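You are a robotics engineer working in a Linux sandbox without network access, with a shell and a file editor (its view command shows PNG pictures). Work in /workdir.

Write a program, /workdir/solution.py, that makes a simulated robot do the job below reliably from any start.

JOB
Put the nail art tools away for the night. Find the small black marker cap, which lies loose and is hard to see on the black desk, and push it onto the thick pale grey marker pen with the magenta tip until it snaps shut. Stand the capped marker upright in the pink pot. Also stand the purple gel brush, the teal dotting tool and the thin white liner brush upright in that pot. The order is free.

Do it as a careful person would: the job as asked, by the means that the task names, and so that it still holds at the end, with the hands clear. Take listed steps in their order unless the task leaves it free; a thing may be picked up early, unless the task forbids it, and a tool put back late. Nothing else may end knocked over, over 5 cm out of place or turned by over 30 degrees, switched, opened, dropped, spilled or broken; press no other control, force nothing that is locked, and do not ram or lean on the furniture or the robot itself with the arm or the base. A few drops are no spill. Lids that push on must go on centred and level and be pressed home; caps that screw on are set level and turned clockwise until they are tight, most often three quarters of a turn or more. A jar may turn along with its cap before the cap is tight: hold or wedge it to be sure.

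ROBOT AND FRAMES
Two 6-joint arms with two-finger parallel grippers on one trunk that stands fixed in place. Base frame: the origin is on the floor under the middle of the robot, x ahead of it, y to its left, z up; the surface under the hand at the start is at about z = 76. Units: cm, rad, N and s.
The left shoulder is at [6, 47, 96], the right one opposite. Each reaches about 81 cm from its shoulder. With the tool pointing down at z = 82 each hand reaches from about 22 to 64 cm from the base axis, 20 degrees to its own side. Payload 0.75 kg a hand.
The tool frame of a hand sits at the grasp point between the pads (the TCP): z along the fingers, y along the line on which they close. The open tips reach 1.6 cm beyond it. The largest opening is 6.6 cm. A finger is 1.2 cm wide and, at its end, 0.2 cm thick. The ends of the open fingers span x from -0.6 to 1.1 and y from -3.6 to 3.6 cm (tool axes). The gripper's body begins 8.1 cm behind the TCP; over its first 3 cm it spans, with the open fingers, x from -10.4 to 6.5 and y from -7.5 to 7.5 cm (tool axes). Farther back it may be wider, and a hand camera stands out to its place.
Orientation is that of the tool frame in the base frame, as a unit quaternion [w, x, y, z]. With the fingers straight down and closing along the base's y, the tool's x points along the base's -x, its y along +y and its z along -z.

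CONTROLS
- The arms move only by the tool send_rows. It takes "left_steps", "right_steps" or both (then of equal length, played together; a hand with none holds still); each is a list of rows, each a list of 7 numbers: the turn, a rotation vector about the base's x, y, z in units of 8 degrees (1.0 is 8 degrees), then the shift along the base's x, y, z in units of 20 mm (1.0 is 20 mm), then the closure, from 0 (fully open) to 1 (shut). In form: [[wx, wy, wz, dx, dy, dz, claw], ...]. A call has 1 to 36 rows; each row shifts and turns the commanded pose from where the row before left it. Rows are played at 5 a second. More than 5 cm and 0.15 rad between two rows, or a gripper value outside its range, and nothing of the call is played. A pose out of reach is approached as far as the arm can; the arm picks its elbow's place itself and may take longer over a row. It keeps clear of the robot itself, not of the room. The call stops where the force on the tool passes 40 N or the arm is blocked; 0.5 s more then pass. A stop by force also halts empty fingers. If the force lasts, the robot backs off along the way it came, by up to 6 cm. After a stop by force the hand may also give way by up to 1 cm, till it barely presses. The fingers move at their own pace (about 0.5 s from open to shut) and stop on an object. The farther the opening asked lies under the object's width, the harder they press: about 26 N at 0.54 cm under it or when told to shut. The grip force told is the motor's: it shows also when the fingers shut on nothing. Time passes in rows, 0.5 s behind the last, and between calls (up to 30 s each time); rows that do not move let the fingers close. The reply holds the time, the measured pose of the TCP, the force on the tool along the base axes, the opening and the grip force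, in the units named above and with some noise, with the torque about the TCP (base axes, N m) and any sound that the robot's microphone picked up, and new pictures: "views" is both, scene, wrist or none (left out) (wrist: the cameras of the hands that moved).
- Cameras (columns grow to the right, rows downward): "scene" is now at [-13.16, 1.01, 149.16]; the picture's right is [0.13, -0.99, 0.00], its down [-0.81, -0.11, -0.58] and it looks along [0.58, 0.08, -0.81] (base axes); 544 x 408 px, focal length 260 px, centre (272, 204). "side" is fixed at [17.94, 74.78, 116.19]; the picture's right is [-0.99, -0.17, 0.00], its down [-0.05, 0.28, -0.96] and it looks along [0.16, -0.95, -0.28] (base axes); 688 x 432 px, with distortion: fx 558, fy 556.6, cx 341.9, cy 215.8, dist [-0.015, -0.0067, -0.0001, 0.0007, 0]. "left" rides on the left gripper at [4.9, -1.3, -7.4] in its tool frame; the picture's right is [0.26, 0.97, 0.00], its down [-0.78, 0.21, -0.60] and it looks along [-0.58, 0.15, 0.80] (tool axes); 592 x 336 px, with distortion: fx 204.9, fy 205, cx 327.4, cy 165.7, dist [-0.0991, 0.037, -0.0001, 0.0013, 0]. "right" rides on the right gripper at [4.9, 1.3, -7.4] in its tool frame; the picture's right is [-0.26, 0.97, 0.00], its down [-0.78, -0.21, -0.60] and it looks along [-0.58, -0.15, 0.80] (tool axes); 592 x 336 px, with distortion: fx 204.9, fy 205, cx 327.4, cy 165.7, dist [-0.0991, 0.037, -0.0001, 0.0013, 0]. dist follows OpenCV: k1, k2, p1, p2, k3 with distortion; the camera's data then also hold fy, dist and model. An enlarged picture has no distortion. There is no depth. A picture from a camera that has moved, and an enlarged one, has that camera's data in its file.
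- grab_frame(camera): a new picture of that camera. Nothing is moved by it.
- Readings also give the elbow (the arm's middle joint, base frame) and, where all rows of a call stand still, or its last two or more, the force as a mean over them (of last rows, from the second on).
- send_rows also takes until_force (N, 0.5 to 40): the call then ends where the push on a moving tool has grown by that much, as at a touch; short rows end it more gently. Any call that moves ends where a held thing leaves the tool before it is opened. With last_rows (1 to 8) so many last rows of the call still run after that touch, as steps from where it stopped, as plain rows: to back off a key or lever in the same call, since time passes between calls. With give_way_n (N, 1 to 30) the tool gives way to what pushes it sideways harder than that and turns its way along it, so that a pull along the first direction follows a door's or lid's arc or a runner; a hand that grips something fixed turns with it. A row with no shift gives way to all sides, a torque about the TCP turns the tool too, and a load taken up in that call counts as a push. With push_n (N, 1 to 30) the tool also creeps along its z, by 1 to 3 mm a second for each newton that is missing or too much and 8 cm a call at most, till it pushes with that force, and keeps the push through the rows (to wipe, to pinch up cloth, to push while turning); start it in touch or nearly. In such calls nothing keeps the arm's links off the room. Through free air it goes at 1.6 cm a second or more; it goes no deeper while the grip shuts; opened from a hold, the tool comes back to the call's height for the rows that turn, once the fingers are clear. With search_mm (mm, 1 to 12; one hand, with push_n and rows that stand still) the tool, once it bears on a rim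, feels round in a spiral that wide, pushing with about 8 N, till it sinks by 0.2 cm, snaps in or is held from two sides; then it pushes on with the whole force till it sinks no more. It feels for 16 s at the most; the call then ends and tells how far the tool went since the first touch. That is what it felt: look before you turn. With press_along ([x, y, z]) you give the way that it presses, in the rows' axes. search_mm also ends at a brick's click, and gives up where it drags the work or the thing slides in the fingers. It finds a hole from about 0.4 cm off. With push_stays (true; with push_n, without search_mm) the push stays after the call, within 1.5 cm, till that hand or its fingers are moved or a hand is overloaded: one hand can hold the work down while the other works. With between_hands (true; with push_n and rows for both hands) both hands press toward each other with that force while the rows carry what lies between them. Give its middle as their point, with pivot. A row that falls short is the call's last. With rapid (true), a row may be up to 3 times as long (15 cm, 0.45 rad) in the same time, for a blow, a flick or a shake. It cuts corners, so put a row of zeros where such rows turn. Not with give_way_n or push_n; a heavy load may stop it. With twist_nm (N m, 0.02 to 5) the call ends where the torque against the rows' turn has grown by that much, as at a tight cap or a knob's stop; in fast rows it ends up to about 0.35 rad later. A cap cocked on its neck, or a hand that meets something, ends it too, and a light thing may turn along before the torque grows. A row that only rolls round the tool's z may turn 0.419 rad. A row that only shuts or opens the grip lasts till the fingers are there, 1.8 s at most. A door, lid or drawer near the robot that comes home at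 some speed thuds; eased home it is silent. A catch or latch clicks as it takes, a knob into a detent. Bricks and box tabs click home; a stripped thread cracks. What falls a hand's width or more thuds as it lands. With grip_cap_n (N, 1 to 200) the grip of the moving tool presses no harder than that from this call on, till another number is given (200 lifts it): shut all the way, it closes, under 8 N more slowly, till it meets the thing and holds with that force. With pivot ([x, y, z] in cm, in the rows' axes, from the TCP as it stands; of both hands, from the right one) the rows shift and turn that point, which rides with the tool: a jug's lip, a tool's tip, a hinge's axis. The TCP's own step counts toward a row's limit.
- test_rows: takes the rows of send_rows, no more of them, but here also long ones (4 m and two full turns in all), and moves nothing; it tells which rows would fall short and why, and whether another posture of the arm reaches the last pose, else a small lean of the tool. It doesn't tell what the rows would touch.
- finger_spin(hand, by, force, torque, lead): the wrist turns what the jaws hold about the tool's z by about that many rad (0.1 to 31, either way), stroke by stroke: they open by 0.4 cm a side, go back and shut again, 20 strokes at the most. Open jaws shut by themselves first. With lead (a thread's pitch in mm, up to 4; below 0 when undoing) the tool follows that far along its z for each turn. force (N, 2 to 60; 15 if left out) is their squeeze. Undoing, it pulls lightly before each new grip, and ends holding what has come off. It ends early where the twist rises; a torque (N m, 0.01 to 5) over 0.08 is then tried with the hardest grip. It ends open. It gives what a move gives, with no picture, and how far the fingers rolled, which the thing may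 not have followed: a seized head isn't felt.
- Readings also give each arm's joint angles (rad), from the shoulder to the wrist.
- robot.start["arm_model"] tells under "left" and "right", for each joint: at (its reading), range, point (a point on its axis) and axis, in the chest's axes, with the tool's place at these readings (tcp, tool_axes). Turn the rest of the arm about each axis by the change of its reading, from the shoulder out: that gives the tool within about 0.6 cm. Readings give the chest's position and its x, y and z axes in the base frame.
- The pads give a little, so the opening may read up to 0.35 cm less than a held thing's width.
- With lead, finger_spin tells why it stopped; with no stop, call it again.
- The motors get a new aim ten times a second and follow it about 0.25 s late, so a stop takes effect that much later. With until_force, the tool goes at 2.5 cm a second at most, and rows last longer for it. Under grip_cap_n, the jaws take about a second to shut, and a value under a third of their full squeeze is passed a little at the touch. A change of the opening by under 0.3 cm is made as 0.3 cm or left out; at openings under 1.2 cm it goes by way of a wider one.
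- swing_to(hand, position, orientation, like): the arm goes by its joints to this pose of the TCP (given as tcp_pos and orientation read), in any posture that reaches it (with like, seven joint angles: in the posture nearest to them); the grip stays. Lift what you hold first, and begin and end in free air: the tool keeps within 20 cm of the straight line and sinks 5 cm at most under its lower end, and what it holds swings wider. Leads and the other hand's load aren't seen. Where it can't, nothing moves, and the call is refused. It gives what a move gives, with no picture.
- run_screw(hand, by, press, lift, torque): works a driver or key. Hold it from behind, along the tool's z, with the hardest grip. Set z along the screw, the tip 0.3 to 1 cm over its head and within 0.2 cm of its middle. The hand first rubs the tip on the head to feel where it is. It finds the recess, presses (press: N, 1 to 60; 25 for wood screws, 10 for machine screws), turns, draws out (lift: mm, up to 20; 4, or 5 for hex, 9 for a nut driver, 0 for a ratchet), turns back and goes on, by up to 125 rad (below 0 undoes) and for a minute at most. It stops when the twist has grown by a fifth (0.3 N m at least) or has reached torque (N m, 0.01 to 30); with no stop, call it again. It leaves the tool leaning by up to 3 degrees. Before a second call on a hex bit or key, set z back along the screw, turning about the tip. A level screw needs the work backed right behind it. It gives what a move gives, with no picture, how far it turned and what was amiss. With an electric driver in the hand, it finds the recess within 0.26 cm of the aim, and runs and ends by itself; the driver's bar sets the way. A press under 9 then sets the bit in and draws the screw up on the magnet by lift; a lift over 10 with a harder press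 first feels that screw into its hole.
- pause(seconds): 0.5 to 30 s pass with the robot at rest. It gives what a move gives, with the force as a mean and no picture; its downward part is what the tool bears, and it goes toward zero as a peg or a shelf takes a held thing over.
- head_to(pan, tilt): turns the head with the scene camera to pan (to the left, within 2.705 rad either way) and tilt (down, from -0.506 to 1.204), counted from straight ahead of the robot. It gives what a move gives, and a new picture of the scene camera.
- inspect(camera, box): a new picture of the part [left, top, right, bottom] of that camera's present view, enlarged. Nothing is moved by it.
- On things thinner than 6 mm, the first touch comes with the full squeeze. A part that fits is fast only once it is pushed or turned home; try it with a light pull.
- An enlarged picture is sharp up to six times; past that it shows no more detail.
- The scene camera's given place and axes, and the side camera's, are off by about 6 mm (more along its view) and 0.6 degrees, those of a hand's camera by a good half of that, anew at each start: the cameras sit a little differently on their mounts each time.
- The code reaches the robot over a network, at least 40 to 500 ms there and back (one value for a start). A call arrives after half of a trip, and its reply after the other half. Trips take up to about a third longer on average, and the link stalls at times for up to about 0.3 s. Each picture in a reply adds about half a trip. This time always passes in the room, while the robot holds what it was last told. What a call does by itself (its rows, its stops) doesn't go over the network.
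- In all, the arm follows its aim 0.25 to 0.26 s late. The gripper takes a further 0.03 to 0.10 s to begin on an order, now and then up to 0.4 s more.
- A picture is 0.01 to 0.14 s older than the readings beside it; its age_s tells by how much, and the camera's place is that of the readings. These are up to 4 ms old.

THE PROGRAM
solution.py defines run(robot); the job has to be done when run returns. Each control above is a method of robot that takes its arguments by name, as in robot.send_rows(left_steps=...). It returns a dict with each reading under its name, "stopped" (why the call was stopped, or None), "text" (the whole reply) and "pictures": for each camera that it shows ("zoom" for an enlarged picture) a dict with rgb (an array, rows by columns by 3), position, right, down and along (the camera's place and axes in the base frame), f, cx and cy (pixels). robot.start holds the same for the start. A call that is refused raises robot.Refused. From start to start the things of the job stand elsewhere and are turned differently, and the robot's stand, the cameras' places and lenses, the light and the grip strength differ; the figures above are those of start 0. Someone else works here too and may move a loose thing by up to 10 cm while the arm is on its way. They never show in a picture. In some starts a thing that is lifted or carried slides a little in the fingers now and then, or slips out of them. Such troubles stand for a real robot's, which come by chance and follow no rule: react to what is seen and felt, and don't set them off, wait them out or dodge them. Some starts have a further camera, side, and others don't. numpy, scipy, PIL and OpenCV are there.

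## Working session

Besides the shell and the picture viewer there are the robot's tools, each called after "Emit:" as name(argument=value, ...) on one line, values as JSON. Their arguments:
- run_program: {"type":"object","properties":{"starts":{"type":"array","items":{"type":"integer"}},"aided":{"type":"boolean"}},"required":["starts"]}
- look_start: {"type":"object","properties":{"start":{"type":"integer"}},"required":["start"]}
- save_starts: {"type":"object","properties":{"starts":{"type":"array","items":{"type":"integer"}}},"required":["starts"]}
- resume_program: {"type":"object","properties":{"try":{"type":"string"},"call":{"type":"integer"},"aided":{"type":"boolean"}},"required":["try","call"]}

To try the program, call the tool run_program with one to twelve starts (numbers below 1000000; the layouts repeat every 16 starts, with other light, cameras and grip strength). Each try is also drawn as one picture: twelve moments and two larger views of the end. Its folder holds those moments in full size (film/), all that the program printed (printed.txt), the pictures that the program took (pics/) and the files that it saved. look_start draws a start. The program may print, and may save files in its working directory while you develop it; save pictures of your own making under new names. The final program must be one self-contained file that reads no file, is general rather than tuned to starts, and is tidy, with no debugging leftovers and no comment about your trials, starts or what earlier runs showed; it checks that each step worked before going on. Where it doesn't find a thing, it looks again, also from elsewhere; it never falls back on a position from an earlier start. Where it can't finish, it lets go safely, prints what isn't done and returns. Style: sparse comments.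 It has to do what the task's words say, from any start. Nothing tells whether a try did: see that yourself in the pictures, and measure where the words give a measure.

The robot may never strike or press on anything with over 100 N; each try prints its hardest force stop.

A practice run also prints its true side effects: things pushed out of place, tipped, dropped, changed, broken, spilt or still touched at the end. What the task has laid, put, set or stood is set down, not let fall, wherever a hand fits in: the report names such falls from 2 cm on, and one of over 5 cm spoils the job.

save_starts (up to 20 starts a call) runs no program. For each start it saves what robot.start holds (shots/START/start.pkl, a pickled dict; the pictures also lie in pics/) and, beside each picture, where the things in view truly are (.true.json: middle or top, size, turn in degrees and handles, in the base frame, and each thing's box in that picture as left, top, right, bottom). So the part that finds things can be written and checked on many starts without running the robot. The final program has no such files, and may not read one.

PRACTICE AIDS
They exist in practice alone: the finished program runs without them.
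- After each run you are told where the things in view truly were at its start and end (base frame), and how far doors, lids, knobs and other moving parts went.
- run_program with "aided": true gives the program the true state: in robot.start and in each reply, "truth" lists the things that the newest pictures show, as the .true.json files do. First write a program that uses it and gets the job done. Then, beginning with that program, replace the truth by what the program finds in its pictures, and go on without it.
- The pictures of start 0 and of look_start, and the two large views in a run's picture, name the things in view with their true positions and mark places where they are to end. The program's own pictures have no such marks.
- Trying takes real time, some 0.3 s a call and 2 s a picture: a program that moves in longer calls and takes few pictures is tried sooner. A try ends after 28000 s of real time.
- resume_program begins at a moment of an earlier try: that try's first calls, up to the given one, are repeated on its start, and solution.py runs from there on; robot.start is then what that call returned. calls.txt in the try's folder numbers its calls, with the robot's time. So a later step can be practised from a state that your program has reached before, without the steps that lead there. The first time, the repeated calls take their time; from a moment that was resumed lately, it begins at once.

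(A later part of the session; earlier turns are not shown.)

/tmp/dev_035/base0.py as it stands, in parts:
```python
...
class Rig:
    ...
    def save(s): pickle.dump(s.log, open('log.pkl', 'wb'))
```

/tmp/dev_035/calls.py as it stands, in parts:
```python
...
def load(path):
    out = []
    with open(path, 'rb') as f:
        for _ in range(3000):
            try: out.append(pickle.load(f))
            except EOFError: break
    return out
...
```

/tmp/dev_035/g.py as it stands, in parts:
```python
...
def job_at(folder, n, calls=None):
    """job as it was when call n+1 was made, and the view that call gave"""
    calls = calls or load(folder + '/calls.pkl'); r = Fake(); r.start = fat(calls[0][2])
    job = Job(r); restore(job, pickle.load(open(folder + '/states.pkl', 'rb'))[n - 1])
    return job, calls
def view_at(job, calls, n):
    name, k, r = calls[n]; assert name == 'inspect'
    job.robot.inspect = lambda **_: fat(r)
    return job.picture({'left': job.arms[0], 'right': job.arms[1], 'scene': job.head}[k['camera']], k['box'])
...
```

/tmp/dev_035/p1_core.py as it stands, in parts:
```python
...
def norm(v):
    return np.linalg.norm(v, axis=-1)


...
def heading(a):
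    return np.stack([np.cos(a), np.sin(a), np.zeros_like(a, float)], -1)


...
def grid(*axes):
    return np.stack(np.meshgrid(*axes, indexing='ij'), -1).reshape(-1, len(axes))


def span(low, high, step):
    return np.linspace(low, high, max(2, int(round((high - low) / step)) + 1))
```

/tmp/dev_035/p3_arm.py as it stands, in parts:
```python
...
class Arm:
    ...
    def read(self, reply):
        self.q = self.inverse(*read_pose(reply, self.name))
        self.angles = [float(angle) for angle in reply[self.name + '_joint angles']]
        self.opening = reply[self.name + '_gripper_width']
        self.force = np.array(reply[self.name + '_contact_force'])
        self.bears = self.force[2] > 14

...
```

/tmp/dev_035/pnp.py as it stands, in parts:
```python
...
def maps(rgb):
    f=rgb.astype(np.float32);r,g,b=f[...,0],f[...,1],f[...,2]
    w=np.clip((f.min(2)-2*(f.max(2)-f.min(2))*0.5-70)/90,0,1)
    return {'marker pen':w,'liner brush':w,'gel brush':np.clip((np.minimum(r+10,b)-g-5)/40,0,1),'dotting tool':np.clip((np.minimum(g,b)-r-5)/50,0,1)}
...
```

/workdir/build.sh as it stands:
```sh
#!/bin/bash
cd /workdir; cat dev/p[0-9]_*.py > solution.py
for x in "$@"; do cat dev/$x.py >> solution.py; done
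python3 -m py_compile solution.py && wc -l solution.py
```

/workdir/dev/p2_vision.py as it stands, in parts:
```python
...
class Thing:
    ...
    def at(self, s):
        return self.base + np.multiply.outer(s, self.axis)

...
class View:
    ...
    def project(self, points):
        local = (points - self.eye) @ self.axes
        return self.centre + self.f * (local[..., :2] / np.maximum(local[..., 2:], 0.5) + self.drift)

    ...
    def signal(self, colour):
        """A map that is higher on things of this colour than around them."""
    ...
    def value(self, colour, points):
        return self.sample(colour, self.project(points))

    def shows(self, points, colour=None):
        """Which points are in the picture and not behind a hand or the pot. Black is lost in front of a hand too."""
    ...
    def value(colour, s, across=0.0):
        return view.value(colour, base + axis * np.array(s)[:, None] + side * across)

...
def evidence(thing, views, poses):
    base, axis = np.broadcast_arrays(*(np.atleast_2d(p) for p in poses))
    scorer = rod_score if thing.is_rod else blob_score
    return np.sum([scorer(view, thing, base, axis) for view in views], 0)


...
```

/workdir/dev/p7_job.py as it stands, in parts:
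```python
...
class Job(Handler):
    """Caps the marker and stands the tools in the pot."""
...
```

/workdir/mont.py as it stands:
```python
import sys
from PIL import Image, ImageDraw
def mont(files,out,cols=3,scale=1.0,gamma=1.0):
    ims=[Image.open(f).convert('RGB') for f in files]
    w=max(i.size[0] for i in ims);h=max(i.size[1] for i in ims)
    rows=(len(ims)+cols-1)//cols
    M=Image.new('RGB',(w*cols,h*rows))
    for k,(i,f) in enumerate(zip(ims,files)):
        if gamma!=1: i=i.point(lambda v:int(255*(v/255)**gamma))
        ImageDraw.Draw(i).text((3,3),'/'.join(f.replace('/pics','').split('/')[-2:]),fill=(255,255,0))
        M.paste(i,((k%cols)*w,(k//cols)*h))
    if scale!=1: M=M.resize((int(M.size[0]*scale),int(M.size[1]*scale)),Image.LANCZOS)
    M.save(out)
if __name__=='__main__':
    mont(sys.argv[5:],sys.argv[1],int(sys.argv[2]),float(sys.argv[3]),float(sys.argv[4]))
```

Emit:
run_program(starts=[2012,2013,2014,2015,2016,2017,2018,2019,2020,2021,2022,2023], aided=false)

```text
start 2012: the program ran to its end; ended at 579 s after 266 calls; force stops 0; side effects: none; picture: runs/044_start2012/film.png
truly, at the start (base frame, cm): marker pen middle [39.1, -5.0, 76.6], turned -90.0 degrees; brush pot middle [53.3, -2.7, 79.8], turned -164.0 degrees; gel brush middle [30.9, 3.0, 76.4], turned -90.0 degrees; dotting tool middle [30.7, -19.0, 76.4], turned -90.0 degrees; liner brush middle [45.7, 7.0, 76.4], turned -90.0 degrees; marker cap middle [45.0, -18.0, 77.1], turned -90.0 degrees
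truly, at the end (base frame, cm): marker pen middle [55.2, -3.4, 82.3], turned 71.0 degrees; brush pot middle [53.3, -2.7, 79.8], turned -164.0 degrees; gel brush middle [54.8, -0.7, 83.3], turned -11.0 degrees; dotting tool middle [53.8, -5.1, 83.5], turned 5.0 degrees; liner brush middle [50.8, -2.7, 83.5], turned -70.0 degrees; gel polish box lid middle [61.4, -35.8, 77.9], turned to -0.0 degrees (shut 0.0, open 150.0); gel polish box middle [61.6, -35.7, 76.9], turned -72.0 degrees; marker cap middle [56.4, -3.9, 87.5], turned 80.0 degrees; gel polish bottle middle [54.5, -57.7, 78.0], turned -46.0 degrees; swatch stick middle [57.0, -57.9, 76.2], turned -64.0 degrees; mixing cup middle [67.9, -33.9, 76.8], turned -90.0 degrees
truly, parts that move: gel polish box lid turns from 0 (shut) to 150 (open) degrees: -0 at the start, -0 to -0 on the way, -0 at the end; nail tip case lid turns from 0 (shut) to 115 (open) degrees: -0 at the start, -0 to -0 on the way, -0 at the end
The marker is capped and all four tools stand in the pot.

start 2013: the program ran to its end; ended at 570 s after 273 calls; force stops 0; side effects: none; picture: runs/044_start2013/film.png
truly, at the start (base frame, cm): marker pen middle [39.1, 10.0, 76.6], turned -90.0 degrees; brush pot middle [51.5, 1.5, 79.8], turned -115.0 degrees; gel brush middle [30.9, 18.0, 76.4], turned -90.0 degrees; dotting tool middle [30.7, -4.0, 76.4], turned -90.0 degrees; liner brush middle [45.7, 22.0, 76.4], turned -90.0 degrees; marker cap middle [45.0, -3.0, 77.1], turned -90.0 degrees; gel polish box lid middle [61.4, -20.8, 77.9], turned to -0.0 degrees (shut 0.0, open 150.0); gel polish box middle [61.6, -20.7, 76.9], turned -72.0 degrees; mixing cup middle [67.9, -18.8, 76.8], turned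 -90.0 degrees
truly, at the end (base frame, cm): marker pen middle [53.5, 1.4, 82.3], turned -178.0 degrees; brush pot middle [51.5, 1.5, 79.8], turned -116.0 degrees; gel brush middle [52.0, 3.9, 83.3], turned 14.0 degrees; dotting tool middle [52.0, -1.0, 83.5], turned 9.0 degrees; liner brush middle [49.0, 2.0, 83.5], turned -55.0 degrees; gel polish bottle middle [54.5, -42.7, 78.0], turned -46.0 degrees; swatch stick middle [57.0, -42.9, 76.2], turned -64.0 degrees; brush cap middle [56.6, -48.6, 76.8], turned 16.0 degrees; gel polish box lid middle [61.4, -20.8, 77.9], turned to -0.0 degrees (shut 0.0, open 150.0); gel polish box middle [61.6, -20.7, 76.9], turned -72.0 degrees; marker cap middle [54.7, 1.3, 87.5], turned 32.0 degrees
truly, parts that move: gel polish box lid turns from 0 (shut) to 150 (open) degrees: -0 at the start, -0 to -0 on the way, -0 at the end; nail tip case lid turns from 0 (shut) to 115 (open) degrees: -0 at the start, -0 to -0 on the way, -0 at the end; ten second key slides from 0 (shut) to 2 (open) mm: -0 at the start, -0 to -0 on the way, -0 at the end; thirty second key slides from 0 (shut) to 2 (open) mm: -0 at the start, -0 to -0 on the way, -0 at the end
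Setback: the marker is not under the hand.
The liner brush was let go inside the pot, but is hidden there.
The marker is capped and all four tools stand in the pot.

start 2014: the program ran to its end; ended at 483 s after 303 calls; force stops 0; side effects: none; picture: runs/044_start2014/film.png
truly, at the start (base frame, cm): marker pen middle [39.1, -5.0, 76.6], turned -90.0 degrees; brush pot middle [50.6, -7.6, 79.8], turned 98.0 degrees; gel brush middle [30.9, 3.0, 76.4], turned -90.0 degrees; dotting tool middle [30.7, -19.0, 76.4], turned -90.0 degrees; liner brush middle [45.7, 7.0, 76.4], turned -90.0 degrees; marker cap middle [45.0, -18.0, 77.1], turned -90.0 degrees
truly, at the end (base frame, cm): marker pen middle [52.0, -9.1, 82.3], turned 70.0 degrees; brush pot middle [50.5, -7.6, 79.8], turned 99.0 degrees; gel brush middle [52.5, -6.2, 83.2], turned 8.0 degrees; dotting tool middle [50.1, -5.1, 83.5], turned 37.0 degrees; liner brush middle [48.8, -9.4, 83.6], turned -19.0 degrees; marker cap middle [52.8, -9.9, 87.5], turned -44.0 degrees; gel polish box lid middle [61.4, -35.8, 77.9], turned to -0.0 degrees (shut 0.0, open 150.0); gel polish box middle [61.6, -35.7, 76.9], turned -72.0 degrees; gel polish bottle middle [54.5, -57.7, 78.0], turned -46.0 degrees; mixing cup middle [67.9, -33.9, 76.8], turned -90.0 degrees; swatch stick middle [57.0, -57.9, 76.2], turned -64.0 degrees
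truly, parts that move: gel polish box lid turns from 0 (shut) to 150 (open) degrees: -0 at the start, -0 to -0 on the way, -0 at the end; nail tip case lid turns from 0 (shut) to 115 (open) degrees: -0 at the start, -0 to -0 on the way, -0 at the end; ten second key slides from 0 (shut) to 2 (open) mm: -0 at the start, -0 to -0 on the way, -0 at the end
The marker is capped and all four tools stand in the pot.

start 2015: the program ran to its end; ended at 618 s after 483 calls; force stops 0; side effects: marker is still touched; picture: runs/044_start2015/film.png
truly, at the start (base frame, cm): marker pen middle [39.1, 5.0, 76.6], turned -90.0 degrees; brush pot middle [50.8, 1.5, 79.8], turned 176.0 degrees; gel brush middle [30.9, 13.0, 76.4], turned -90.0 degrees; dotting tool middle [30.7, -9.0, 76.4], turned -90.0 degrees; liner brush middle [45.7, 17.0, 76.4], turned -90.0 degrees; marker cap middle [45.0, -8.0, 77.1], turned -90.0 degrees
truly, at the end (base frame, cm): marker pen middle [32.1, 30.9, 100.4], turned -155.0 degrees; brush pot middle [50.8, 1.5, 79.8], turned 176.0 degrees; gel brush middle [30.9, 13.0, 76.4], turned -90.0 degrees; dotting tool middle [30.8, -9.0, 76.4], turned -90.0 degrees; liner brush middle [45.7, 17.0, 76.4], turned -90.0 degrees; gel polish bottle middle [54.5, -47.7, 78.0], turned -46.0 degrees; marker cap middle [45.0, -8.0, 77.1], turned -90.0 degrees; gel polish box lid middle [61.4, -25.8, 77.9], turned to -0.0 degrees (shut 0.0, open 150.0); swatch stick middle [57.0, -47.9, 76.2], turned -64.0 degrees; gel polish box middle [61.6, -25.7, 76.9], turned -72.0 degrees; brush cap middle [56.6, -53.6, 76.8], turned 16.0 degrees
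truly, parts that move: gel polish box lid turns from 0 (shut) to 150 (open) degrees: -0 at the start, -0 to -0 on the way, -0 at the end; nail tip case lid turns from 0 (shut) to 115 (open) degrees: -0 at the start, -0 to -0 on the way, -0 at the end
Setback: the pot has been moved.
Setback: the pot has been moved.
Setback: the pot has been moved.
Setback: the pot has been moved.
Setback: the pot has been moved.
Setback: the pot has been moved.
Setback: the pot has been moved.
Setback: the pot has been moved.
Setback: the pot has been moved.
Setback: the pot has been moved.
Setback: the pot has been moved.
Setback: the pot has been moved.
Setback: the pot has been moved.
Setback: the pot has been moved.
Setback: the pot has been moved.
Setback: the pot has been moved.
Setback: the pot has been moved.
Setback: the pot has been moved.
Setback: the pot has been moved.
Setback: the pot has been moved.
Setback: the pot has been moved.
Setback: the pot has been moved.
Setback: the pot has been moved.
Setback: the pot has been moved.
Setback: the pot has been moved.
Setback: the pot has been moved.
Setback: the pot has been moved.
Setback: the pot has been moved.
Setback: the pot has been moved.
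Setback: the pot has been moved.
Setback: the pot has been moved.
Setback: the pot has been moved.
Setback: the pot has been moved.
Setback: the pot has been moved.
Setback: the pot has been moved.
Setback: the pot has been moved.
Not done: cap the marker, stand the marker in the pot, stand the gel brush in the pot, stand the dotting tool in the pot, stand the liner brush in the pot.

start 2016: the program ran to its end; ended at 548 s after 285 calls; force stops 0; side effects: none; picture: runs/044_start2016/film.png
truly, at the start (base frame, cm): marker pen middle [39.1, 5.0, 76.6], turned -90.0 degrees; brush pot middle [52.6, 2.2, 79.8], turned -162.0 degrees; gel brush middle [30.9, 13.0, 76.4], turned -90.0 degrees; dotting tool middle [30.7, -9.0, 76.4], turned -90.0 degrees; liner brush middle [45.7, 17.0, 76.4], turned -90.0 degrees; marker cap middle [45.0, -8.0, 77.1], turned -90.0 degrees; gel polish box lid middle [61.4, -25.8, 77.9], turned to -0.0 degrees (shut 0.0, open 150.0); gel polish box middle [61.6, -25.7, 76.9], turned -72.0 degrees
truly, at the end (base frame, cm): marker pen middle [54.6, 2.4, 82.3], turned 105.0 degrees; brush pot middle [52.6, 2.2, 79.8], turned -162.0 degrees; gel brush middle [51.1, 4.2, 83.3], turned 9.0 degrees; dotting tool middle [54.2, 0.3, 83.5], turned 25.0 degrees; liner brush middle [51.2, 0.1, 83.5], turned 4.0 degrees; gel polish bottle middle [54.5, -47.7, 78.0], turned -46.0 degrees; gel polish box lid middle [61.4, -25.8, 77.9], turned to -0.0 degrees (shut 0.0, open 150.0); swatch stick middle [57.0, -47.9, 76.2], turned -64.0 degrees; gel polish box middle [61.6, -25.7, 76.9], turned -72.0 degrees; brush cap middle [56.6, -53.6, 76.8], turned 16.0 degrees; marker cap middle [55.7, 2.3, 87.5],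 turned 85.0 degrees
truly, parts that move: gel polish box lid turns from 0 (shut) to 150 (open) degrees: -0 at the start, -0 to -0 on the way, -0 at the end; nail tip case lid turns from 0 (shut) to 115 (open) degrees: -0 at the start, -0 to -0 on the way, -0 at the end
Setback: the marker is not under the hand.
The marker is capped and all four tools stand in the pot.

start 2017: the program ran to its end; ended at 524 s after 283 calls; force stops 0; side effects: none; picture: runs/044_start2017/film.png
truly, at the start (base frame, cm): marker pen middle [39.1, 0.0, 76.6], turned -90.0 degrees; brush pot middle [51.9, 0.6, 79.8], turned -139.0 degrees; gel brush middle [30.9, 8.0, 76.4], turned -90.0 degrees; dotting tool middle [30.7, -14.0, 76.4], turned -90.0 degrees; liner brush middle [45.7, 12.0, 76.4], turned -90.0 degrees
truly, at the end (base frame, cm): marker pen middle [54.0, 0.8, 82.3], turned 95.0 degrees; brush pot middle [51.9, 0.6, 79.8], turned -139.0 degrees; gel brush middle [52.5, 3.0, 83.3], turned 21.0 degrees; dotting tool middle [52.5, -1.8, 83.5], turned 14.0 degrees; liner brush middle [49.4, 0.7, 83.6], turned -61.0 degrees; gel polish box lid middle [61.4, -30.8, 77.9], turned to -0.0 degrees (shut 0.0, open 150.0); gel polish bottle middle [54.5, -52.7, 78.0], turned -46.0 degrees; gel polish box middle [61.6, -30.7, 76.9], turned -72.0 degrees; swatch stick middle [57.0, -52.9, 76.2], turned -64.0 degrees; marker cap middle [55.2, 0.9, 87.5], turned 78.0 degrees; mixing cup middle [67.9, -28.8, 76.8], turned -90.0 degrees; brush cap middle [56.6, -58.6, 76.8], turned 16.0 degrees
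truly, parts that move: gel polish box lid turns from 0 (shut) to 150 (open) degrees: -0 at the start, -0 to -0 on the way, -0 at the end; nail tip case lid turns from 0 (shut) to 115 (open) degrees: -0 at the start, -0 to -0 on the way, -0 at the end
Setback: the dotting tool is not under the hand.
The liner brush was let go inside the pot, but is hidden there.
The marker is capped and all four tools stand in the pot.

start 2018: the program ran to its end; ended at 433 s after 257 calls; force stops 0; side effects: none; picture: runs/044_start2018/film.png
truly, at the start (base frame, cm): marker pen middle [39.1, 5.0, 76.6], turned -90.0 degrees; brush pot middle [53.2, -6.5, 79.8], turned 163.0 degrees; gel brush middle [30.9, 13.0, 76.4], turned -90.0 degrees; dotting tool middle [30.7, -9.0, 76.4], turned -90.0 degrees; liner brush middle [45.7, 17.0, 76.4], turned -90.0 degrees; marker cap middle [45.0, -8.0, 77.1], turned -90.0 degrees
truly, at the end (base frame, cm): marker pen middle [55.2, -6.7, 82.3], turned 67.0 degrees; brush pot middle [53.2, -6.5, 79.8], turned 163.0 degrees; gel brush middle [54.6, -4.4, 83.4], turned -10.0 degrees; dotting tool middle [53.7, -8.9, 83.5], turned 8.0 degrees; liner brush middle [50.8, -6.5, 83.5], turned -72.0 degrees; gel polish bottle middle [54.5, -47.7, 78.0], turned -46.0 degrees; marker cap middle [56.3, -6.8, 87.6], turned 48.0 degrees; gel polish box lid middle [61.4, -25.8, 77.9], turned to -0.0 degrees (shut 0.0, open 150.0); swatch stick middle [57.0, -47.9, 76.2], turned -64.0 degrees; gel polish box middle [61.6, -25.7, 76.9], turned -72.0 degrees; brush cap middle [56.6, -53.6, 76.8], turned 16.0 degrees
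truly, parts that move: gel polish box lid turns from 0 (shut) to 150 (open) degrees: -0 at the start, -0 to -0 on the way, -0 at the end; nail tip case lid turns from 0 (shut) to 115 (open) degrees: -0 at the start, -0 to -0 on the way, -0 at the end; ten second key slides from 0 (shut) to 2 (open) mm: -0 at the start, -0 to -0 on the way, -0 at the end; thirty second key slides from 0 (shut) to 2 (open) mm: -0 at the start, -0 to -0 on the way, -0 at the end; sixty second key slides from 0 (shut) to 2 (open) mm: -0 at the start, -0 to -0 on the way, -0 at the end
The marker is capped and all four tools stand in the pot.

start 2019: the program ran to its end; ended at 498 s after 296 calls; force stops 0; side effects: none; picture: runs/044_start2019/film.png
truly, at the start (base frame, cm): marker pen middle [39.1, -5.0, 76.6], turned -90.0 degrees; brush pot middle [54.2, 0.9, 79.8], turned 56.0 degrees; gel brush middle [30.9, 3.0, 76.4], turned -90.0 degrees; dotting tool middle [30.7, -19.0, 76.4], turned -90.0 degrees; liner brush middle [45.7, 7.0, 76.4], turned -90.0 degrees; marker cap middle [45.0, -18.0, 77.1], turned -90.0 degrees
truly, at the end (base frame, cm): marker pen middle [56.2, 1.1, 82.3], turned 87.0 degrees; brush pot middle [54.2, 0.9, 79.8], turned 56.0 degrees; gel brush middle [55.8, -1.1, 83.3], turned 29.0 degrees; dotting tool middle [54.1, 3.4, 83.5], turned 37.0 degrees; liner brush middle [52.4, -0.8, 83.5], turned -25.0 degrees; gel polish box lid middle [61.4, -35.8, 77.9], turned to -0.0 degrees (shut 0.0, open 150.0); gel polish box middle [61.6, -35.7, 76.9], turned -72.0 degrees; gel polish bottle middle [54.5, -57.7, 78.0], turned -46.0 degrees; mixing cup middle [67.9, -33.9, 76.8], turned -90.0 degrees; swatch stick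 middle [57.0, -57.9, 76.2], turned -64.0 degrees
truly, parts that move: gel polish box lid turns from 0 (shut) to 150 (open) degrees: -0 at the start, -0 to -0 on the way, -0 at the end; nail tip case lid turns from 0 (shut) to 115 (open) degrees: -0 at the start, -0 to -0 on the way, -0 at the end
The marker is capped and all four tools stand in the pot.

start 2020: the program ran to its end; ended at 458 s after 276 calls; force stops 0; side effects: none; picture: runs/044_start2020/film.png
truly, at the start (base frame, cm): marker pen middle [39.1, 0.0, 76.6], turned -90.0 degrees; brush pot middle [53.6, -2.2, 79.8], turned -3.0 degrees; gel brush middle [30.9, 8.0, 76.4], turned -90.0 degrees; dotting tool middle [30.7, -14.0, 76.4], turned -90.0 degrees; liner brush middle [45.7, 12.0, 76.4], turned -90.0 degrees; marker cap middle [45.0, -13.0, 77.1], turned -90.0 degrees
truly, at the end (base frame, cm): marker pen middle [55.4, -2.9, 82.3], turned 86.0 degrees; brush pot middle [53.6, -2.2, 79.8], turned -3.0 degrees; gel brush middle [52.9, 0.1, 83.2], turned -1.0 degrees; dotting tool middle [54.3, -4.7, 83.5], turned -5.0 degrees; liner brush middle [51.5, -3.6, 83.5], turned -18.0 degrees; gel polish bottle middle [54.5, -52.7, 78.0], turned -46.0 degrees; gel polish box lid middle [61.4, -30.8, 77.9], turned to -0.0 degrees (shut 0.0, open 150.0); gel polish box middle [61.6, -30.7, 76.9], turned -72.0 degrees; swatch stick middle [57.0, -52.9, 76.2], turned -64.0 degrees; marker cap middle [56.5, -3.4, 87.5], turned 69.0 degrees; brush cap middle [56.6, -58.6, 76.8], turned 16.0 degrees; mixing cup middle [67.9, -28.9, 76.8], turned -90.0 degrees
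truly, parts that move: gel polish box lid turns from 0 (shut) to 150 (open) degrees: -0 at the start, -0 to -0 on the way, -0 at the end; nail tip case lid turns from 0 (shut) to 115 (open) degrees: -0 at the start, -0 to -0 on the way, -0 at the end; ten second key slides from 0 (shut) to 2 (open) mm: -0 at the start, -0 to -0 on the way, -0 at the end
The liner brush was let go inside the pot, but is hidden there.
The marker is capped and all four tools stand in the pot.

start 2021: the program ran to its end; ended at 599 s after 278 calls; force stops 0; side effects: none; picture: runs/044_start2021/film.png
truly, at the start (base frame, cm): marker pen middle [39.1, 5.0, 76.6], turned -90.0 degrees; brush pot middle [51.6, 3.0, 79.8], turned 72.0 degrees; gel brush middle [30.9, 13.0, 76.4], turned -90.0 degrees; dotting tool middle [30.7, -9.0, 76.4], turned -90.0 degrees; liner brush middle [45.7, 17.0, 76.4], turned -90.0 degrees; marker cap middle [45.0, -8.0, 77.1], turned -90.0 degrees; gel polish box lid middle [61.4, -25.8, 77.9], turned to -0.0 degrees (shut 0.0, open 150.0); gel polish box middle [61.6, -25.7, 76.9], turned -72.0 degrees
truly, at the end (base frame, cm): marker pen middle [53.7, 3.0, 82.3], turned 91.0 degrees; brush pot middle [51.6, 3.0, 79.8], turned 72.0 degrees; gel brush middle [52.0, 0.6, 83.4], turned -9.0 degrees; dotting tool middle [52.4, 5.4, 83.5], turned 28.0 degrees; liner brush middle [49.1, 3.2, 83.5], turned -56.0 degrees; gel polish bottle middle [54.5, -47.7, 78.0], turned -46.0 degrees; gel polish box lid middle [61.4, -25.8, 77.9], turned to -0.0 degrees (shut 0.0, open 150.0); swatch stick middle [57.0, -47.9, 76.2], turned -64.0 degrees; gel polish box middle [61.6, -25.7, 76.9], turned -72.0 degrees; marker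 cap middle [54.9, 2.9, 87.5], turned 38.0 degrees; brush cap middle [56.6, -53.6, 76.8], turned 16.0 degrees
truly, parts that move: gel polish box lid turns from 0 (shut) to 150 (open) degrees: -0 at the start, -0 to -0 on the way, -0 at the end; nail tip case lid turns from 0 (shut) to 115 (open) degrees: -0 at the start, -0 to -0 on the way, -0 at the end
The liner brush was let go inside the pot, but is hidden there.
The marker is capped and all four tools stand in the pot.

start 2022: the program ran to its end; ended at 460 s after 297 calls; force stops 0; side effects: none; picture: runs/044_start2022/film.png
truly, at the start (base frame, cm): marker pen middle [39.1, -5.0, 76.6], turned -90.0 degrees; brush pot middle [53.9, -1.0, 79.8], turned -20.0 degrees; gel brush middle [30.9, 3.0, 76.4], turned -90.0 degrees; dotting tool middle [30.7, -19.0, 76.4], turned -90.0 degrees; liner brush middle [45.7, 7.0, 76.4], turned -90.0 degrees; marker cap middle [45.0, -18.0, 77.1], turned -90.0 degrees; gel polish box lid middle [61.4, -35.8, 77.9], turned to -0.0 degrees (shut 0.0, open 150.0); gel polish box middle [61.6, -35.7, 76.9], turned -72.0 degrees; mixing cup middle [67.9, -33.8, 76.8], turned -90.0 degrees; jar lid middle [72.0, -15.0, 78.1], turned -90.0 degrees
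truly, at the end (base frame, cm): marker pen middle [55.9, -1.7, 82.3], turned 122.0 degrees; brush pot middle [53.9, -1.0, 79.8], turned -20.0 degrees; gel brush middle [55.4, 1.0, 83.3], turned 1.0 degrees; dotting tool middle [54.3, -3.4, 83.5], turned -4.0 degrees; liner brush middle [51.5, -1.0, 83.5], turned -70.0 degrees; gel polish box lid middle [61.4, -35.8, 77.9], turned to -0.0 degrees (shut 0.0, open 150.0); gel polish box middle [61.6, -35.7, 76.9], turned -72.0 degrees; gel polish bottle middle [54.5, -57.7, 78.0], turned -46.0 degrees; marker cap middle [56.9, -2.1, 87.5], turned -39.0 degrees; swatch stick middle [57.0, -57.9, 76.2], turned -64.0 degrees; mixing cup middle [67.9, -33.8, 76.8], turned -90.0 degrees
truly, parts that move: gel polish box lid turns from 0 (shut) to 150 (open) degrees: -0 at the start, -0 to -0 on the way, -0 at the end; nail tip case lid turns from 0 (shut) to 115 (open) degrees: -0 at the start, -0 to -0 on the way, -0 at the end
Setback: the pot has been moved.
The marker is capped and all four tools stand in the pot.

start 2023: the program ran to its end; ended at 460 s after 267 calls; force stops 0; side effects: none; picture: runs/044_start2023/film.png
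truly, at the start (base frame, cm): marker pen middle [39.1, 5.0, 76.6], turned -90.0 degrees; brush pot middle [47.6, -1.1, 79.8], turned 18.0 degrees; gel brush middle [30.9, 13.0, 76.4], turned -90.0 degrees; dotting tool middle [30.7, -9.0, 76.4], turned -90.0 degrees; liner brush middle [45.7, 17.0, 76.4], turned -90.0 degrees; marker cap middle [45.0, -8.0, 77.1], turned -90.0 degrees
truly, at the end (base frame, cm): marker pen middle [49.5, -0.9, 82.3], turned 120.0 degrees; brush pot middle [47.5, -1.1, 79.8], turned 19.0 degrees; gel brush middle [47.6, -3.6, 83.3], turned -8.0 degrees; dotting tool middle [48.1, 1.3, 83.5], turned 27.0 degrees; liner brush middle [45.1, -1.1, 83.5], turned -22.0 degrees; gel polish bottle middle [54.5, -47.7, 78.0], turned -46.0 degrees; swatch stick middle [57.0, -47.9, 76.2], turned -64.0 degrees; gel polish box lid middle [61.4, -25.8, 77.9], turned to -0.0 degrees (shut 0.0, open 150.0); gel polish box middle [61.6, -25.7, 76.9], turned -72.0 degrees; brush cap middle [56.6, -53.6, 76.8], turned 16.0 degrees; marker cap middle [50.7, -0.6, 87.5], turned -19.0 degrees
truly, parts that move: gel polish box lid turns from 0 (shut) to 150 (open) degrees: -0 at the start, -0 to -0 on the way, -0 at the end; nail tip case lid turns from 0 (shut) to 115 (open) degrees: -0 at the start, -0 to -0 on the way, -0 at the end
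The marker is capped and all four tools stand in the pot.
```

```bash
cd /workdir; cat > dev/picmap.py <<'EOF'
import json, glob, os, sys, numpy as np
def picmap(folder):
    calls = [l.split() for l in open(folder + '/calls.txt')]
    pics = iter(sorted(glob.glob(folder + '/pics/*_zoom.json'), key=lambda f: int(os.path.basename(f).split('_')[0])))
    return [(int(c[0]), float(c[1]), c[3], next(pics, None) if c[3] == 'inspect' else None) for c in calls]
if __name__ == '__main__':
    out = []
    for n, t, name, f in picmap(sys.argv[1]):
        if int(sys.argv[2]) <= n <= int(sys.argv[3]):
            c = json.load(open(f)) if f else None
            out.append(f'{n}:{t:.0f}s' + (f' p{os.path.basename(f)[:3]} ' + ('head' if c['position'][2] > 140 else str(np.round(c['position']).astype(int).tolist())) + f' f{c["f"]:.0f}' if f else ''))
    print(' | '.join(out))
EOF
python3 dev/picmap.py runs/044_start2015 36 100
```

```text
36:100s p049 head f1394 | 37:100s p050 head f1394 | 38:100s p051 head f1399 | 39:100s p052 head f1394 | 40:109s | 41:109s p055 [30, -6, 88] f898 | 42:113s | 43:113s p057 [41, -18, 91] f904 | 44:116s | 45:116s p060 head f604 | 46:124s | 47:124s p063 head f1359 | 48:128s | 49:129s | 50:129s p066 head f1359 | 51:129s p067 head f1143 | 52:132s | 53:132s p070 head f604 | 54:133s p071 head f604 | 55:133s p072 head f604 | 56:141s | 57:141s p075 head f1359 | 58:144s | 59:145s | 60:146s p078 head f1359 | 61:146s p079 [29, 4, 91] f438 | 62:147s | 63:150s | 64:150s p083 [29, 4, 84] f385 | 65:152s | 66:152s | 67:154s | 68:155s | 69:157s | 70:157s p089 head f1359 | 71:164s | 72:164s p092 head f1359 | 73:164s p093 head f1153 | 74:166s | 75:172s | 76:172s p096 head f604 | 77:172s p097 [27, -39, 108] f1104 | 78:172s p098 head f1394 | 79:172s p099 [27, 38, 108] f285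 | 80:173s p101 head f1359 | 81:177s | 82:178s | 83:178s p104 head f1359 | 84:178s p105 head f1153 | 85:180s | 86:184s | 87:184s p109 head f604 | 88:184s p110 [27, -39, 108] f1104 | 89:184s p111 head f1394 | 90:184s p112 [27, 38, 108] f299 | 91:185s p113 head f1359 | 92:189s | 93:190s | 94:190s p116 head f1359 | 95:190s p117 head f1153 | 96:192s | 97:196s | 98:196s p121 head f604 | 99:196s p122 [27, -39, 108] f1104 | 100:196s p123 head f1399
```

View /workdir/runs/044_start2015/film.png

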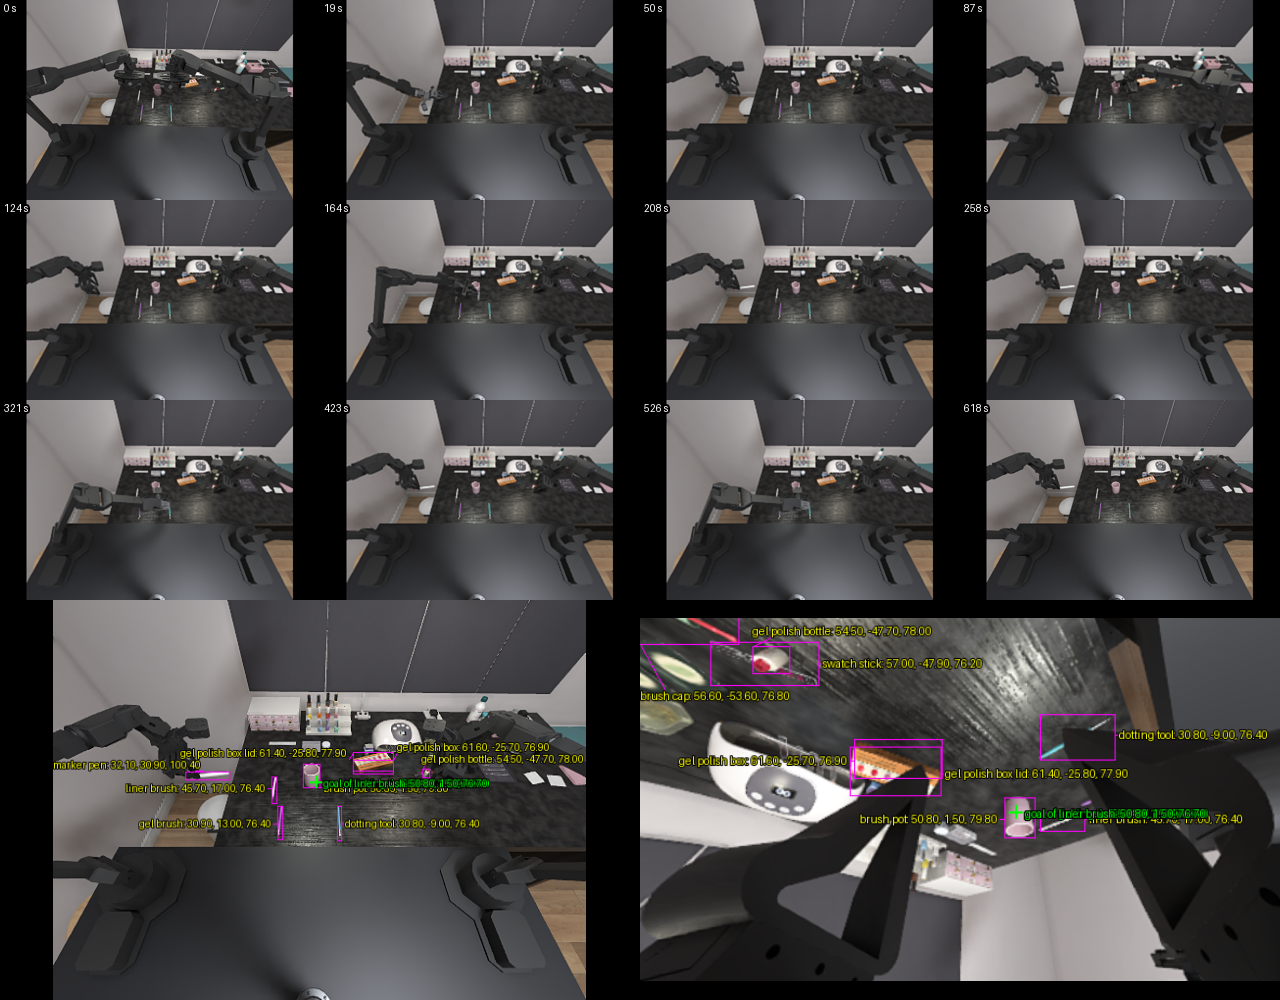

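```bash
cd /workdir && P=runs/044_start2015/pics; python3 mont.py v/m.png 4 0.4 0.7 $P/063_zoom.png $P/066_zoom.png $P/078_zoom.png $P/092_zoom.png $P/089_zoom.png $P/104_zoom.png $P/105_zoom.png $P/067_zoom.png; python3 -c "
import cv2; print(cv2.imread('v/m.png').shape)"
```

```text
(326, 870, 3)
```

View /workdir/v/m.png

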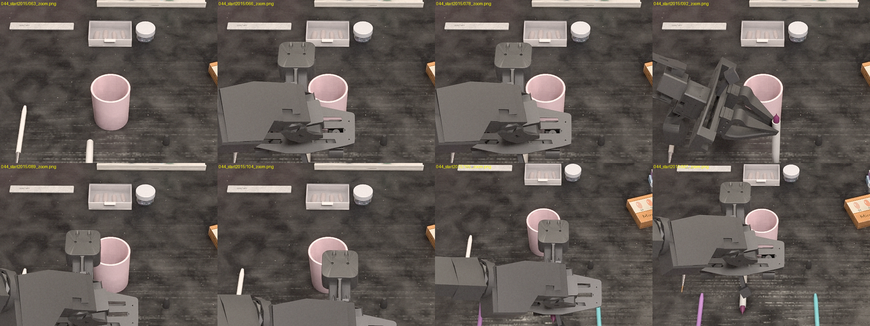

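```bash
cd /workdir && cat > dev/short.py <<'EOF'

# ================= development only: stop early
Job.TRIES = 1
EOF
./build.sh state debug short
```

```text
1939 solution.py
```

Emit:
run_program(starts=[2015], aided=true)

```text
start 2015: the program ran to its end; ended at 300 s after 168 calls; force stops 0; side effects: none; picture: runs/045_start2015/film.png
truly, at the start (base frame, cm): marker pen middle [39.1, 5.0, 76.6], turned -90.0 degrees; brush pot middle [50.8, 1.5, 79.8], turned 176.0 degrees; gel brush middle [30.9, 13.0, 76.4], turned -90.0 degrees; dotting tool middle [30.7, -9.0, 76.4], turned -90.0 degrees; liner brush middle [45.7, 17.0, 76.4], turned -90.0 degrees; marker cap middle [45.0, -8.0, 77.1], turned -90.0 degrees
truly, at the end (base frame, cm): marker pen middle [39.1, 5.0, 76.6], turned -90.0 degrees; brush pot middle [50.8, 1.5, 79.8], turned 176.0 degrees; gel brush middle [53.3, 1.5, 83.3], turned 1.0 degrees; dotting tool middle [50.8, -0.9, 83.4], turned 27.0 degrees; liner brush middle [50.1, 3.9, 83.5], turned -2.0 degrees; gel polish bottle middle [54.5, -47.7, 78.0], turned -46.0 degrees; marker cap middle [45.0, -8.0, 77.1], turned -90.0 degrees; gel polish box lid middle [61.4, -25.8, 77.9], turned to -0.0 degrees (shut 0.0, open 150.0); swatch stick middle [57.0, -47.9, 76.2], turned -64.0 degrees; gel polish box middle [61.6, -25.7, 76.9], turned -72.0 degrees; brush cap middle [56.6, -53.6, 76.8], turned 16.0 degrees
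truly, parts that move: gel polish box lid turns from 0 (shut) to 150 (open) degrees: -0 at the start, -0 to -0 on the way, -0 at the end; nail tip case lid turns from 0 (shut) to 115 (open) degrees: -0 at the start, -0 to -0 on the way, -0 at the end; ten second key slides from 0 (shut) to 2 (open) mm: -0 at the start, -0 to -0 on the way, -0 at the end
Setback: the pot has been moved.
Not done: cap the marker, stand the marker in the pot.
```

```bash
cd /workdir && ./build.sh; grep -nE "track_pot|mind_pot|TROUBLE|locate False" runs/045_start2015/dev.txt | cut -c1-110 | head -30
```

```text
1804 solution.py
24:[50-50] t131 c0 locate False [0.4  0.09] pot
25:[51-51] t131 c0 locate False [0.41 0.18] pot
27:[50-53] t134 c0 track_pot inf
28:[49-53] t134 c1 mind_pot inf
29:[45-53] take TROUBLE the pot has been moved
```

```bash
cd /workdir && cat > dev/t_glance.py <<'EOF'
exec(open('/workdir/dev/g.py').read())
import glob
cases = []
for folder in sorted(glob.glob('runs/03[457]_start*')) + ['runs/045_start2015']:
    calls = load(folder + '/calls.pkl'); states = pickle.load(open(folder + '/states.pkl', 'rb')); truth = None
    for n, (name, k, r) in enumerate(calls):
        truth = next((np.array(t['centre']) for t in r.get('truth', []) if t['name'] == 'brush pot'), truth)
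        if name != 'inspect' or k['camera'] != 'scene' or n - 1 not in states or not states[n - 1]['calibrated'] or k['box'][2] - k['box'][0] > 150: continue
        if states[n - 1]['things']['pot']['state'] != 'loose': continue
        job, _ = job_at(folder, n, calls); v = view_at(job, calls, n); pot = job.pot
        px = v.project(pot.at(4))
        if abs(px - [272, 230]).max() > 70 or norm((truth - pot.base)[:2]) > 1.5: continue
        v.signal('pink'); v.maps['pink'] = v.maps['pink'].astype(np.float16); v.depth = v.depth.astype(np.float16)
        if folder[5:8] != '045': v.rgb = None
        v.camera = None
        cases.append((folder[5:], n, v, pot))
pickle.dump(cases, open('/tmp/glances.pkl', 'wb')); print(len(cases))
EOF
timeout 560 python3 dev/t_glance.py; ls -la /tmp/glances.pkl
```

```text
592
-rw-r--r-- 1 agent agent 579409186 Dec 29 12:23 /tmp/glances.pkl
```

```bash
cd /workdir && cat > dev/t_glance2.py <<'EOF'
exec(open('/workdir/dev/g.py').read())
cases = pickle.load(open('/tmp/glances.pkl', 'rb')); rows = []; rng = np.random.default_rng(0)
def filled(v, pot, base):
    points = base + grid(span(-2.4, 2.4, 0.8), span(-2.4, 2.4, 0.8), span(0.5, 7, 1.3)); points = points[norm((points - base)[:, :2]) < 2.5]
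    seen = v.shows(points, 'pink')
    return seen.mean(), (v.value('pink', points)[seen] > 0.3).mean() if seen.any() else 1
for name, n, v, pot in cases:
    v.maps['pink'] = v.maps['pink'].astype(np.float32); v.depth = v.depth.astype(np.float32)
    total, weight = evidence(pot, [v], pot.pose)[:, 0]
    base = pot.base + heading(rng.uniform(0, 6.3)) * rng.uniform(3, 10)
    t2, w2 = evidence(pot, [v], (base, Z))[:, 0]
    rows.append((weight, total / max(weight, 1), *filled(v, pot, pot.base), w2, t2 / max(w2, 1), *filled(v, pot, base), norm(base - pot.base)))
    if weight > 4 and total < 0.62 * weight: print(name, n, np.array(rows[-1][:4]))
    if name[:3] == '045' and n == 50:
        im = (255 * (np.clip(v.rgb, 0, 255) / 255) ** .7).astype(np.uint8)[..., ::-1].copy()
        mask = im.copy(); mask[v.depth < 500] = mask[v.depth < 500] // 2 + np.array([100, 0, 0], np.uint8)
        cv2.imwrite('v/m.png', np.hstack([mask, np.repeat((v.maps['pink'] * 255).astype(np.uint8)[..., None], 3, 2)]))
    v.maps = v.depth = None
rows = np.array(rows); np.save('/tmp/glance_rows.npy', rows)
print('weights', np.histogram(rows[:, 0], [0, 4.5, 6.5, 9.5, 12.5, 16.5, 23])[0])
print('fill of true', np.percentile(rows[rows[:, 2] > 0.15, 3], [0, 1, 5, 25, 50]))
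EOF
timeout 560 python3 dev/t_glance2.py
```

```text
034_start93 290 [7.   0.29 0.   1.  ]
034_start93 362 [22.    0.11  1.    0.69]
034_start94 50 [22.    0.6   1.    0.95]
034_start94 67 [19.    0.53  1.    0.95]
034_start94 95 [22.    0.59  1.    0.96]
034_start94 143 [20.    0.56  1.    0.95]
034_start94 200 [10.    0.53  0.04  0.57]
034_start94 207 [22.    0.62  1.    0.83]
034_start94 288 [10.    0.59  0.06  0.6 ]
034_start95 52 [8.   0.61 0.08 1.  ]
034_start95 79 [11.    0.55  0.41  0.97]
034_start95 102 [14.    0.54  0.89  0.96]
034_start95 156 [11.    0.59  0.57  0.92]
034_start95 182 [22.    0.36  1.    0.8 ]
034_start95 228 [22.    0.36  1.    0.74]
034_start95 302 [17.    0.51  0.72  0.87]
035_start100 127 [5.   0.36 0.09 1.  ]
035_start100 167 [6.   0.27 0.01 0.5 ]
035_start100 213 [22.    0.6   1.    0.68]
035_start100 243 [16.    0.57  0.66  0.82]
035_start101 259 [17.    0.3   0.78  0.81]
035_start102 50 [22.    0.55  1.    0.95]
035_start102 66 [6.   0.06 0.26 0.93]
035_start102 69 [10.    0.37  0.59  0.93]
035_start102 80 [14.    0.36  0.84  0.95]
035_start102 83 [14.    0.39  0.85  0.95]
035_start102 94 [15.    0.37  0.85  0.95]
035_start102 97 [5.   0.6  0.54 1.  ]
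035_start102 134 [10.    0.37  0.6   0.93]
035_start102 159 [22.    0.61  1.    0.86]
035_start102 161 [22.    0.62  1.    0.85]
035_start102 164 [12.    0.57  0.7   0.82]
035_start102 175 [17.    0.5   0.75  0.84]
035_start102 186 [7.   0.49 0.01 1.  ]
035_start102 248 [15.    0.55  0.63  0.79]
035_start102 258 [16.    0.51  0.75  0.73]
035_start103 61 [11.    0.6   0.72  0.94]
035_start104 175 [22.    0.58  1.    0.83]
035_start104 231 [22.    0.48  1.    0.75]
035_start104 262 [16.    0.17  0.72  0.81]
035_start105 181 [6.   0.42 0.01 0.5 ]
035_start105 188 [22.    0.62  1.    0.75]
035_start105 263 [17.    0.32  0.76  0.77]
035_start106 261 [17.    0.28  0.77  0.75]
035_start108 62 [5.   0.49 0.07 1.  ]
035_start108 65 [14.    0.55  0.91  0.96]
035_start108 113 [14.    0.49  0.89  0.96]
035_start108 219 [8.   0.54 0.03 1.  ]
035_start108 258 [11.    0.52  0.13  0.87]
035_start96 52 [8.   0.47 0.16 0.96]
035_start96 62 [10.    0.57  0.51  0.95]
035_start96 64 [18.    0.56  1.    0.97]
035_start96 85 [17.    0.54  0.97  0.96]
035_start96 107 [16.    0.53  1.    0.97]
035_start96 201 [7.   0.02 0.06 0.6 ]
035_start97 214 [22.    0.61  1.    0.78]
035_start98 228 [22.    0.59  1.    0.79]
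035_start98 262 [8.   0.46 0.02 0.5 ]
035_start98 269 [22.    0.61  1.    0.76]
035_start99 64 [8.   0.58 0.56 0.95]
035_start99 247 [6.   0.37 0.05 1.  ]
035_start99 285 [16.    0.57  0.71  0.73]
037_start2007 49 [22.    0.6   1.    0.95]
037_start2007 52 [9.   0.46 0.13 1.  ]
037_start2007 63 [11.    0.37  0.64  0.95]
037_start2007 65 [16.    0.46  0.64  0.95]
037_start2007 75 [16.    0.47  0.93  0.95]
037_start2007 78 [16.    0.5   0.92  0.95]
037_start2007 87 [16.    0.48  0.91  0.95]
037_start2007 111 [17.    0.43  0.72  0.91]
037_start2007 205 [11.    0.61  0.12  0.43]
037_start2007 245 [17.    0.2   0.77  0.75]
045_start2015 47 [22.    0.62  1.    0.94]
045_start2015 50 [7.   0.34 0.06 1.  ]
045_start2015 51 [7.   0.29 0.07 1.  ]
045_start2015 160 [13.    0.22  0.03  0.5 ]
weights [ 56  25  28  24  64 395]
fill of true [0.55 0.65 0.7  0.78 0.84]
```

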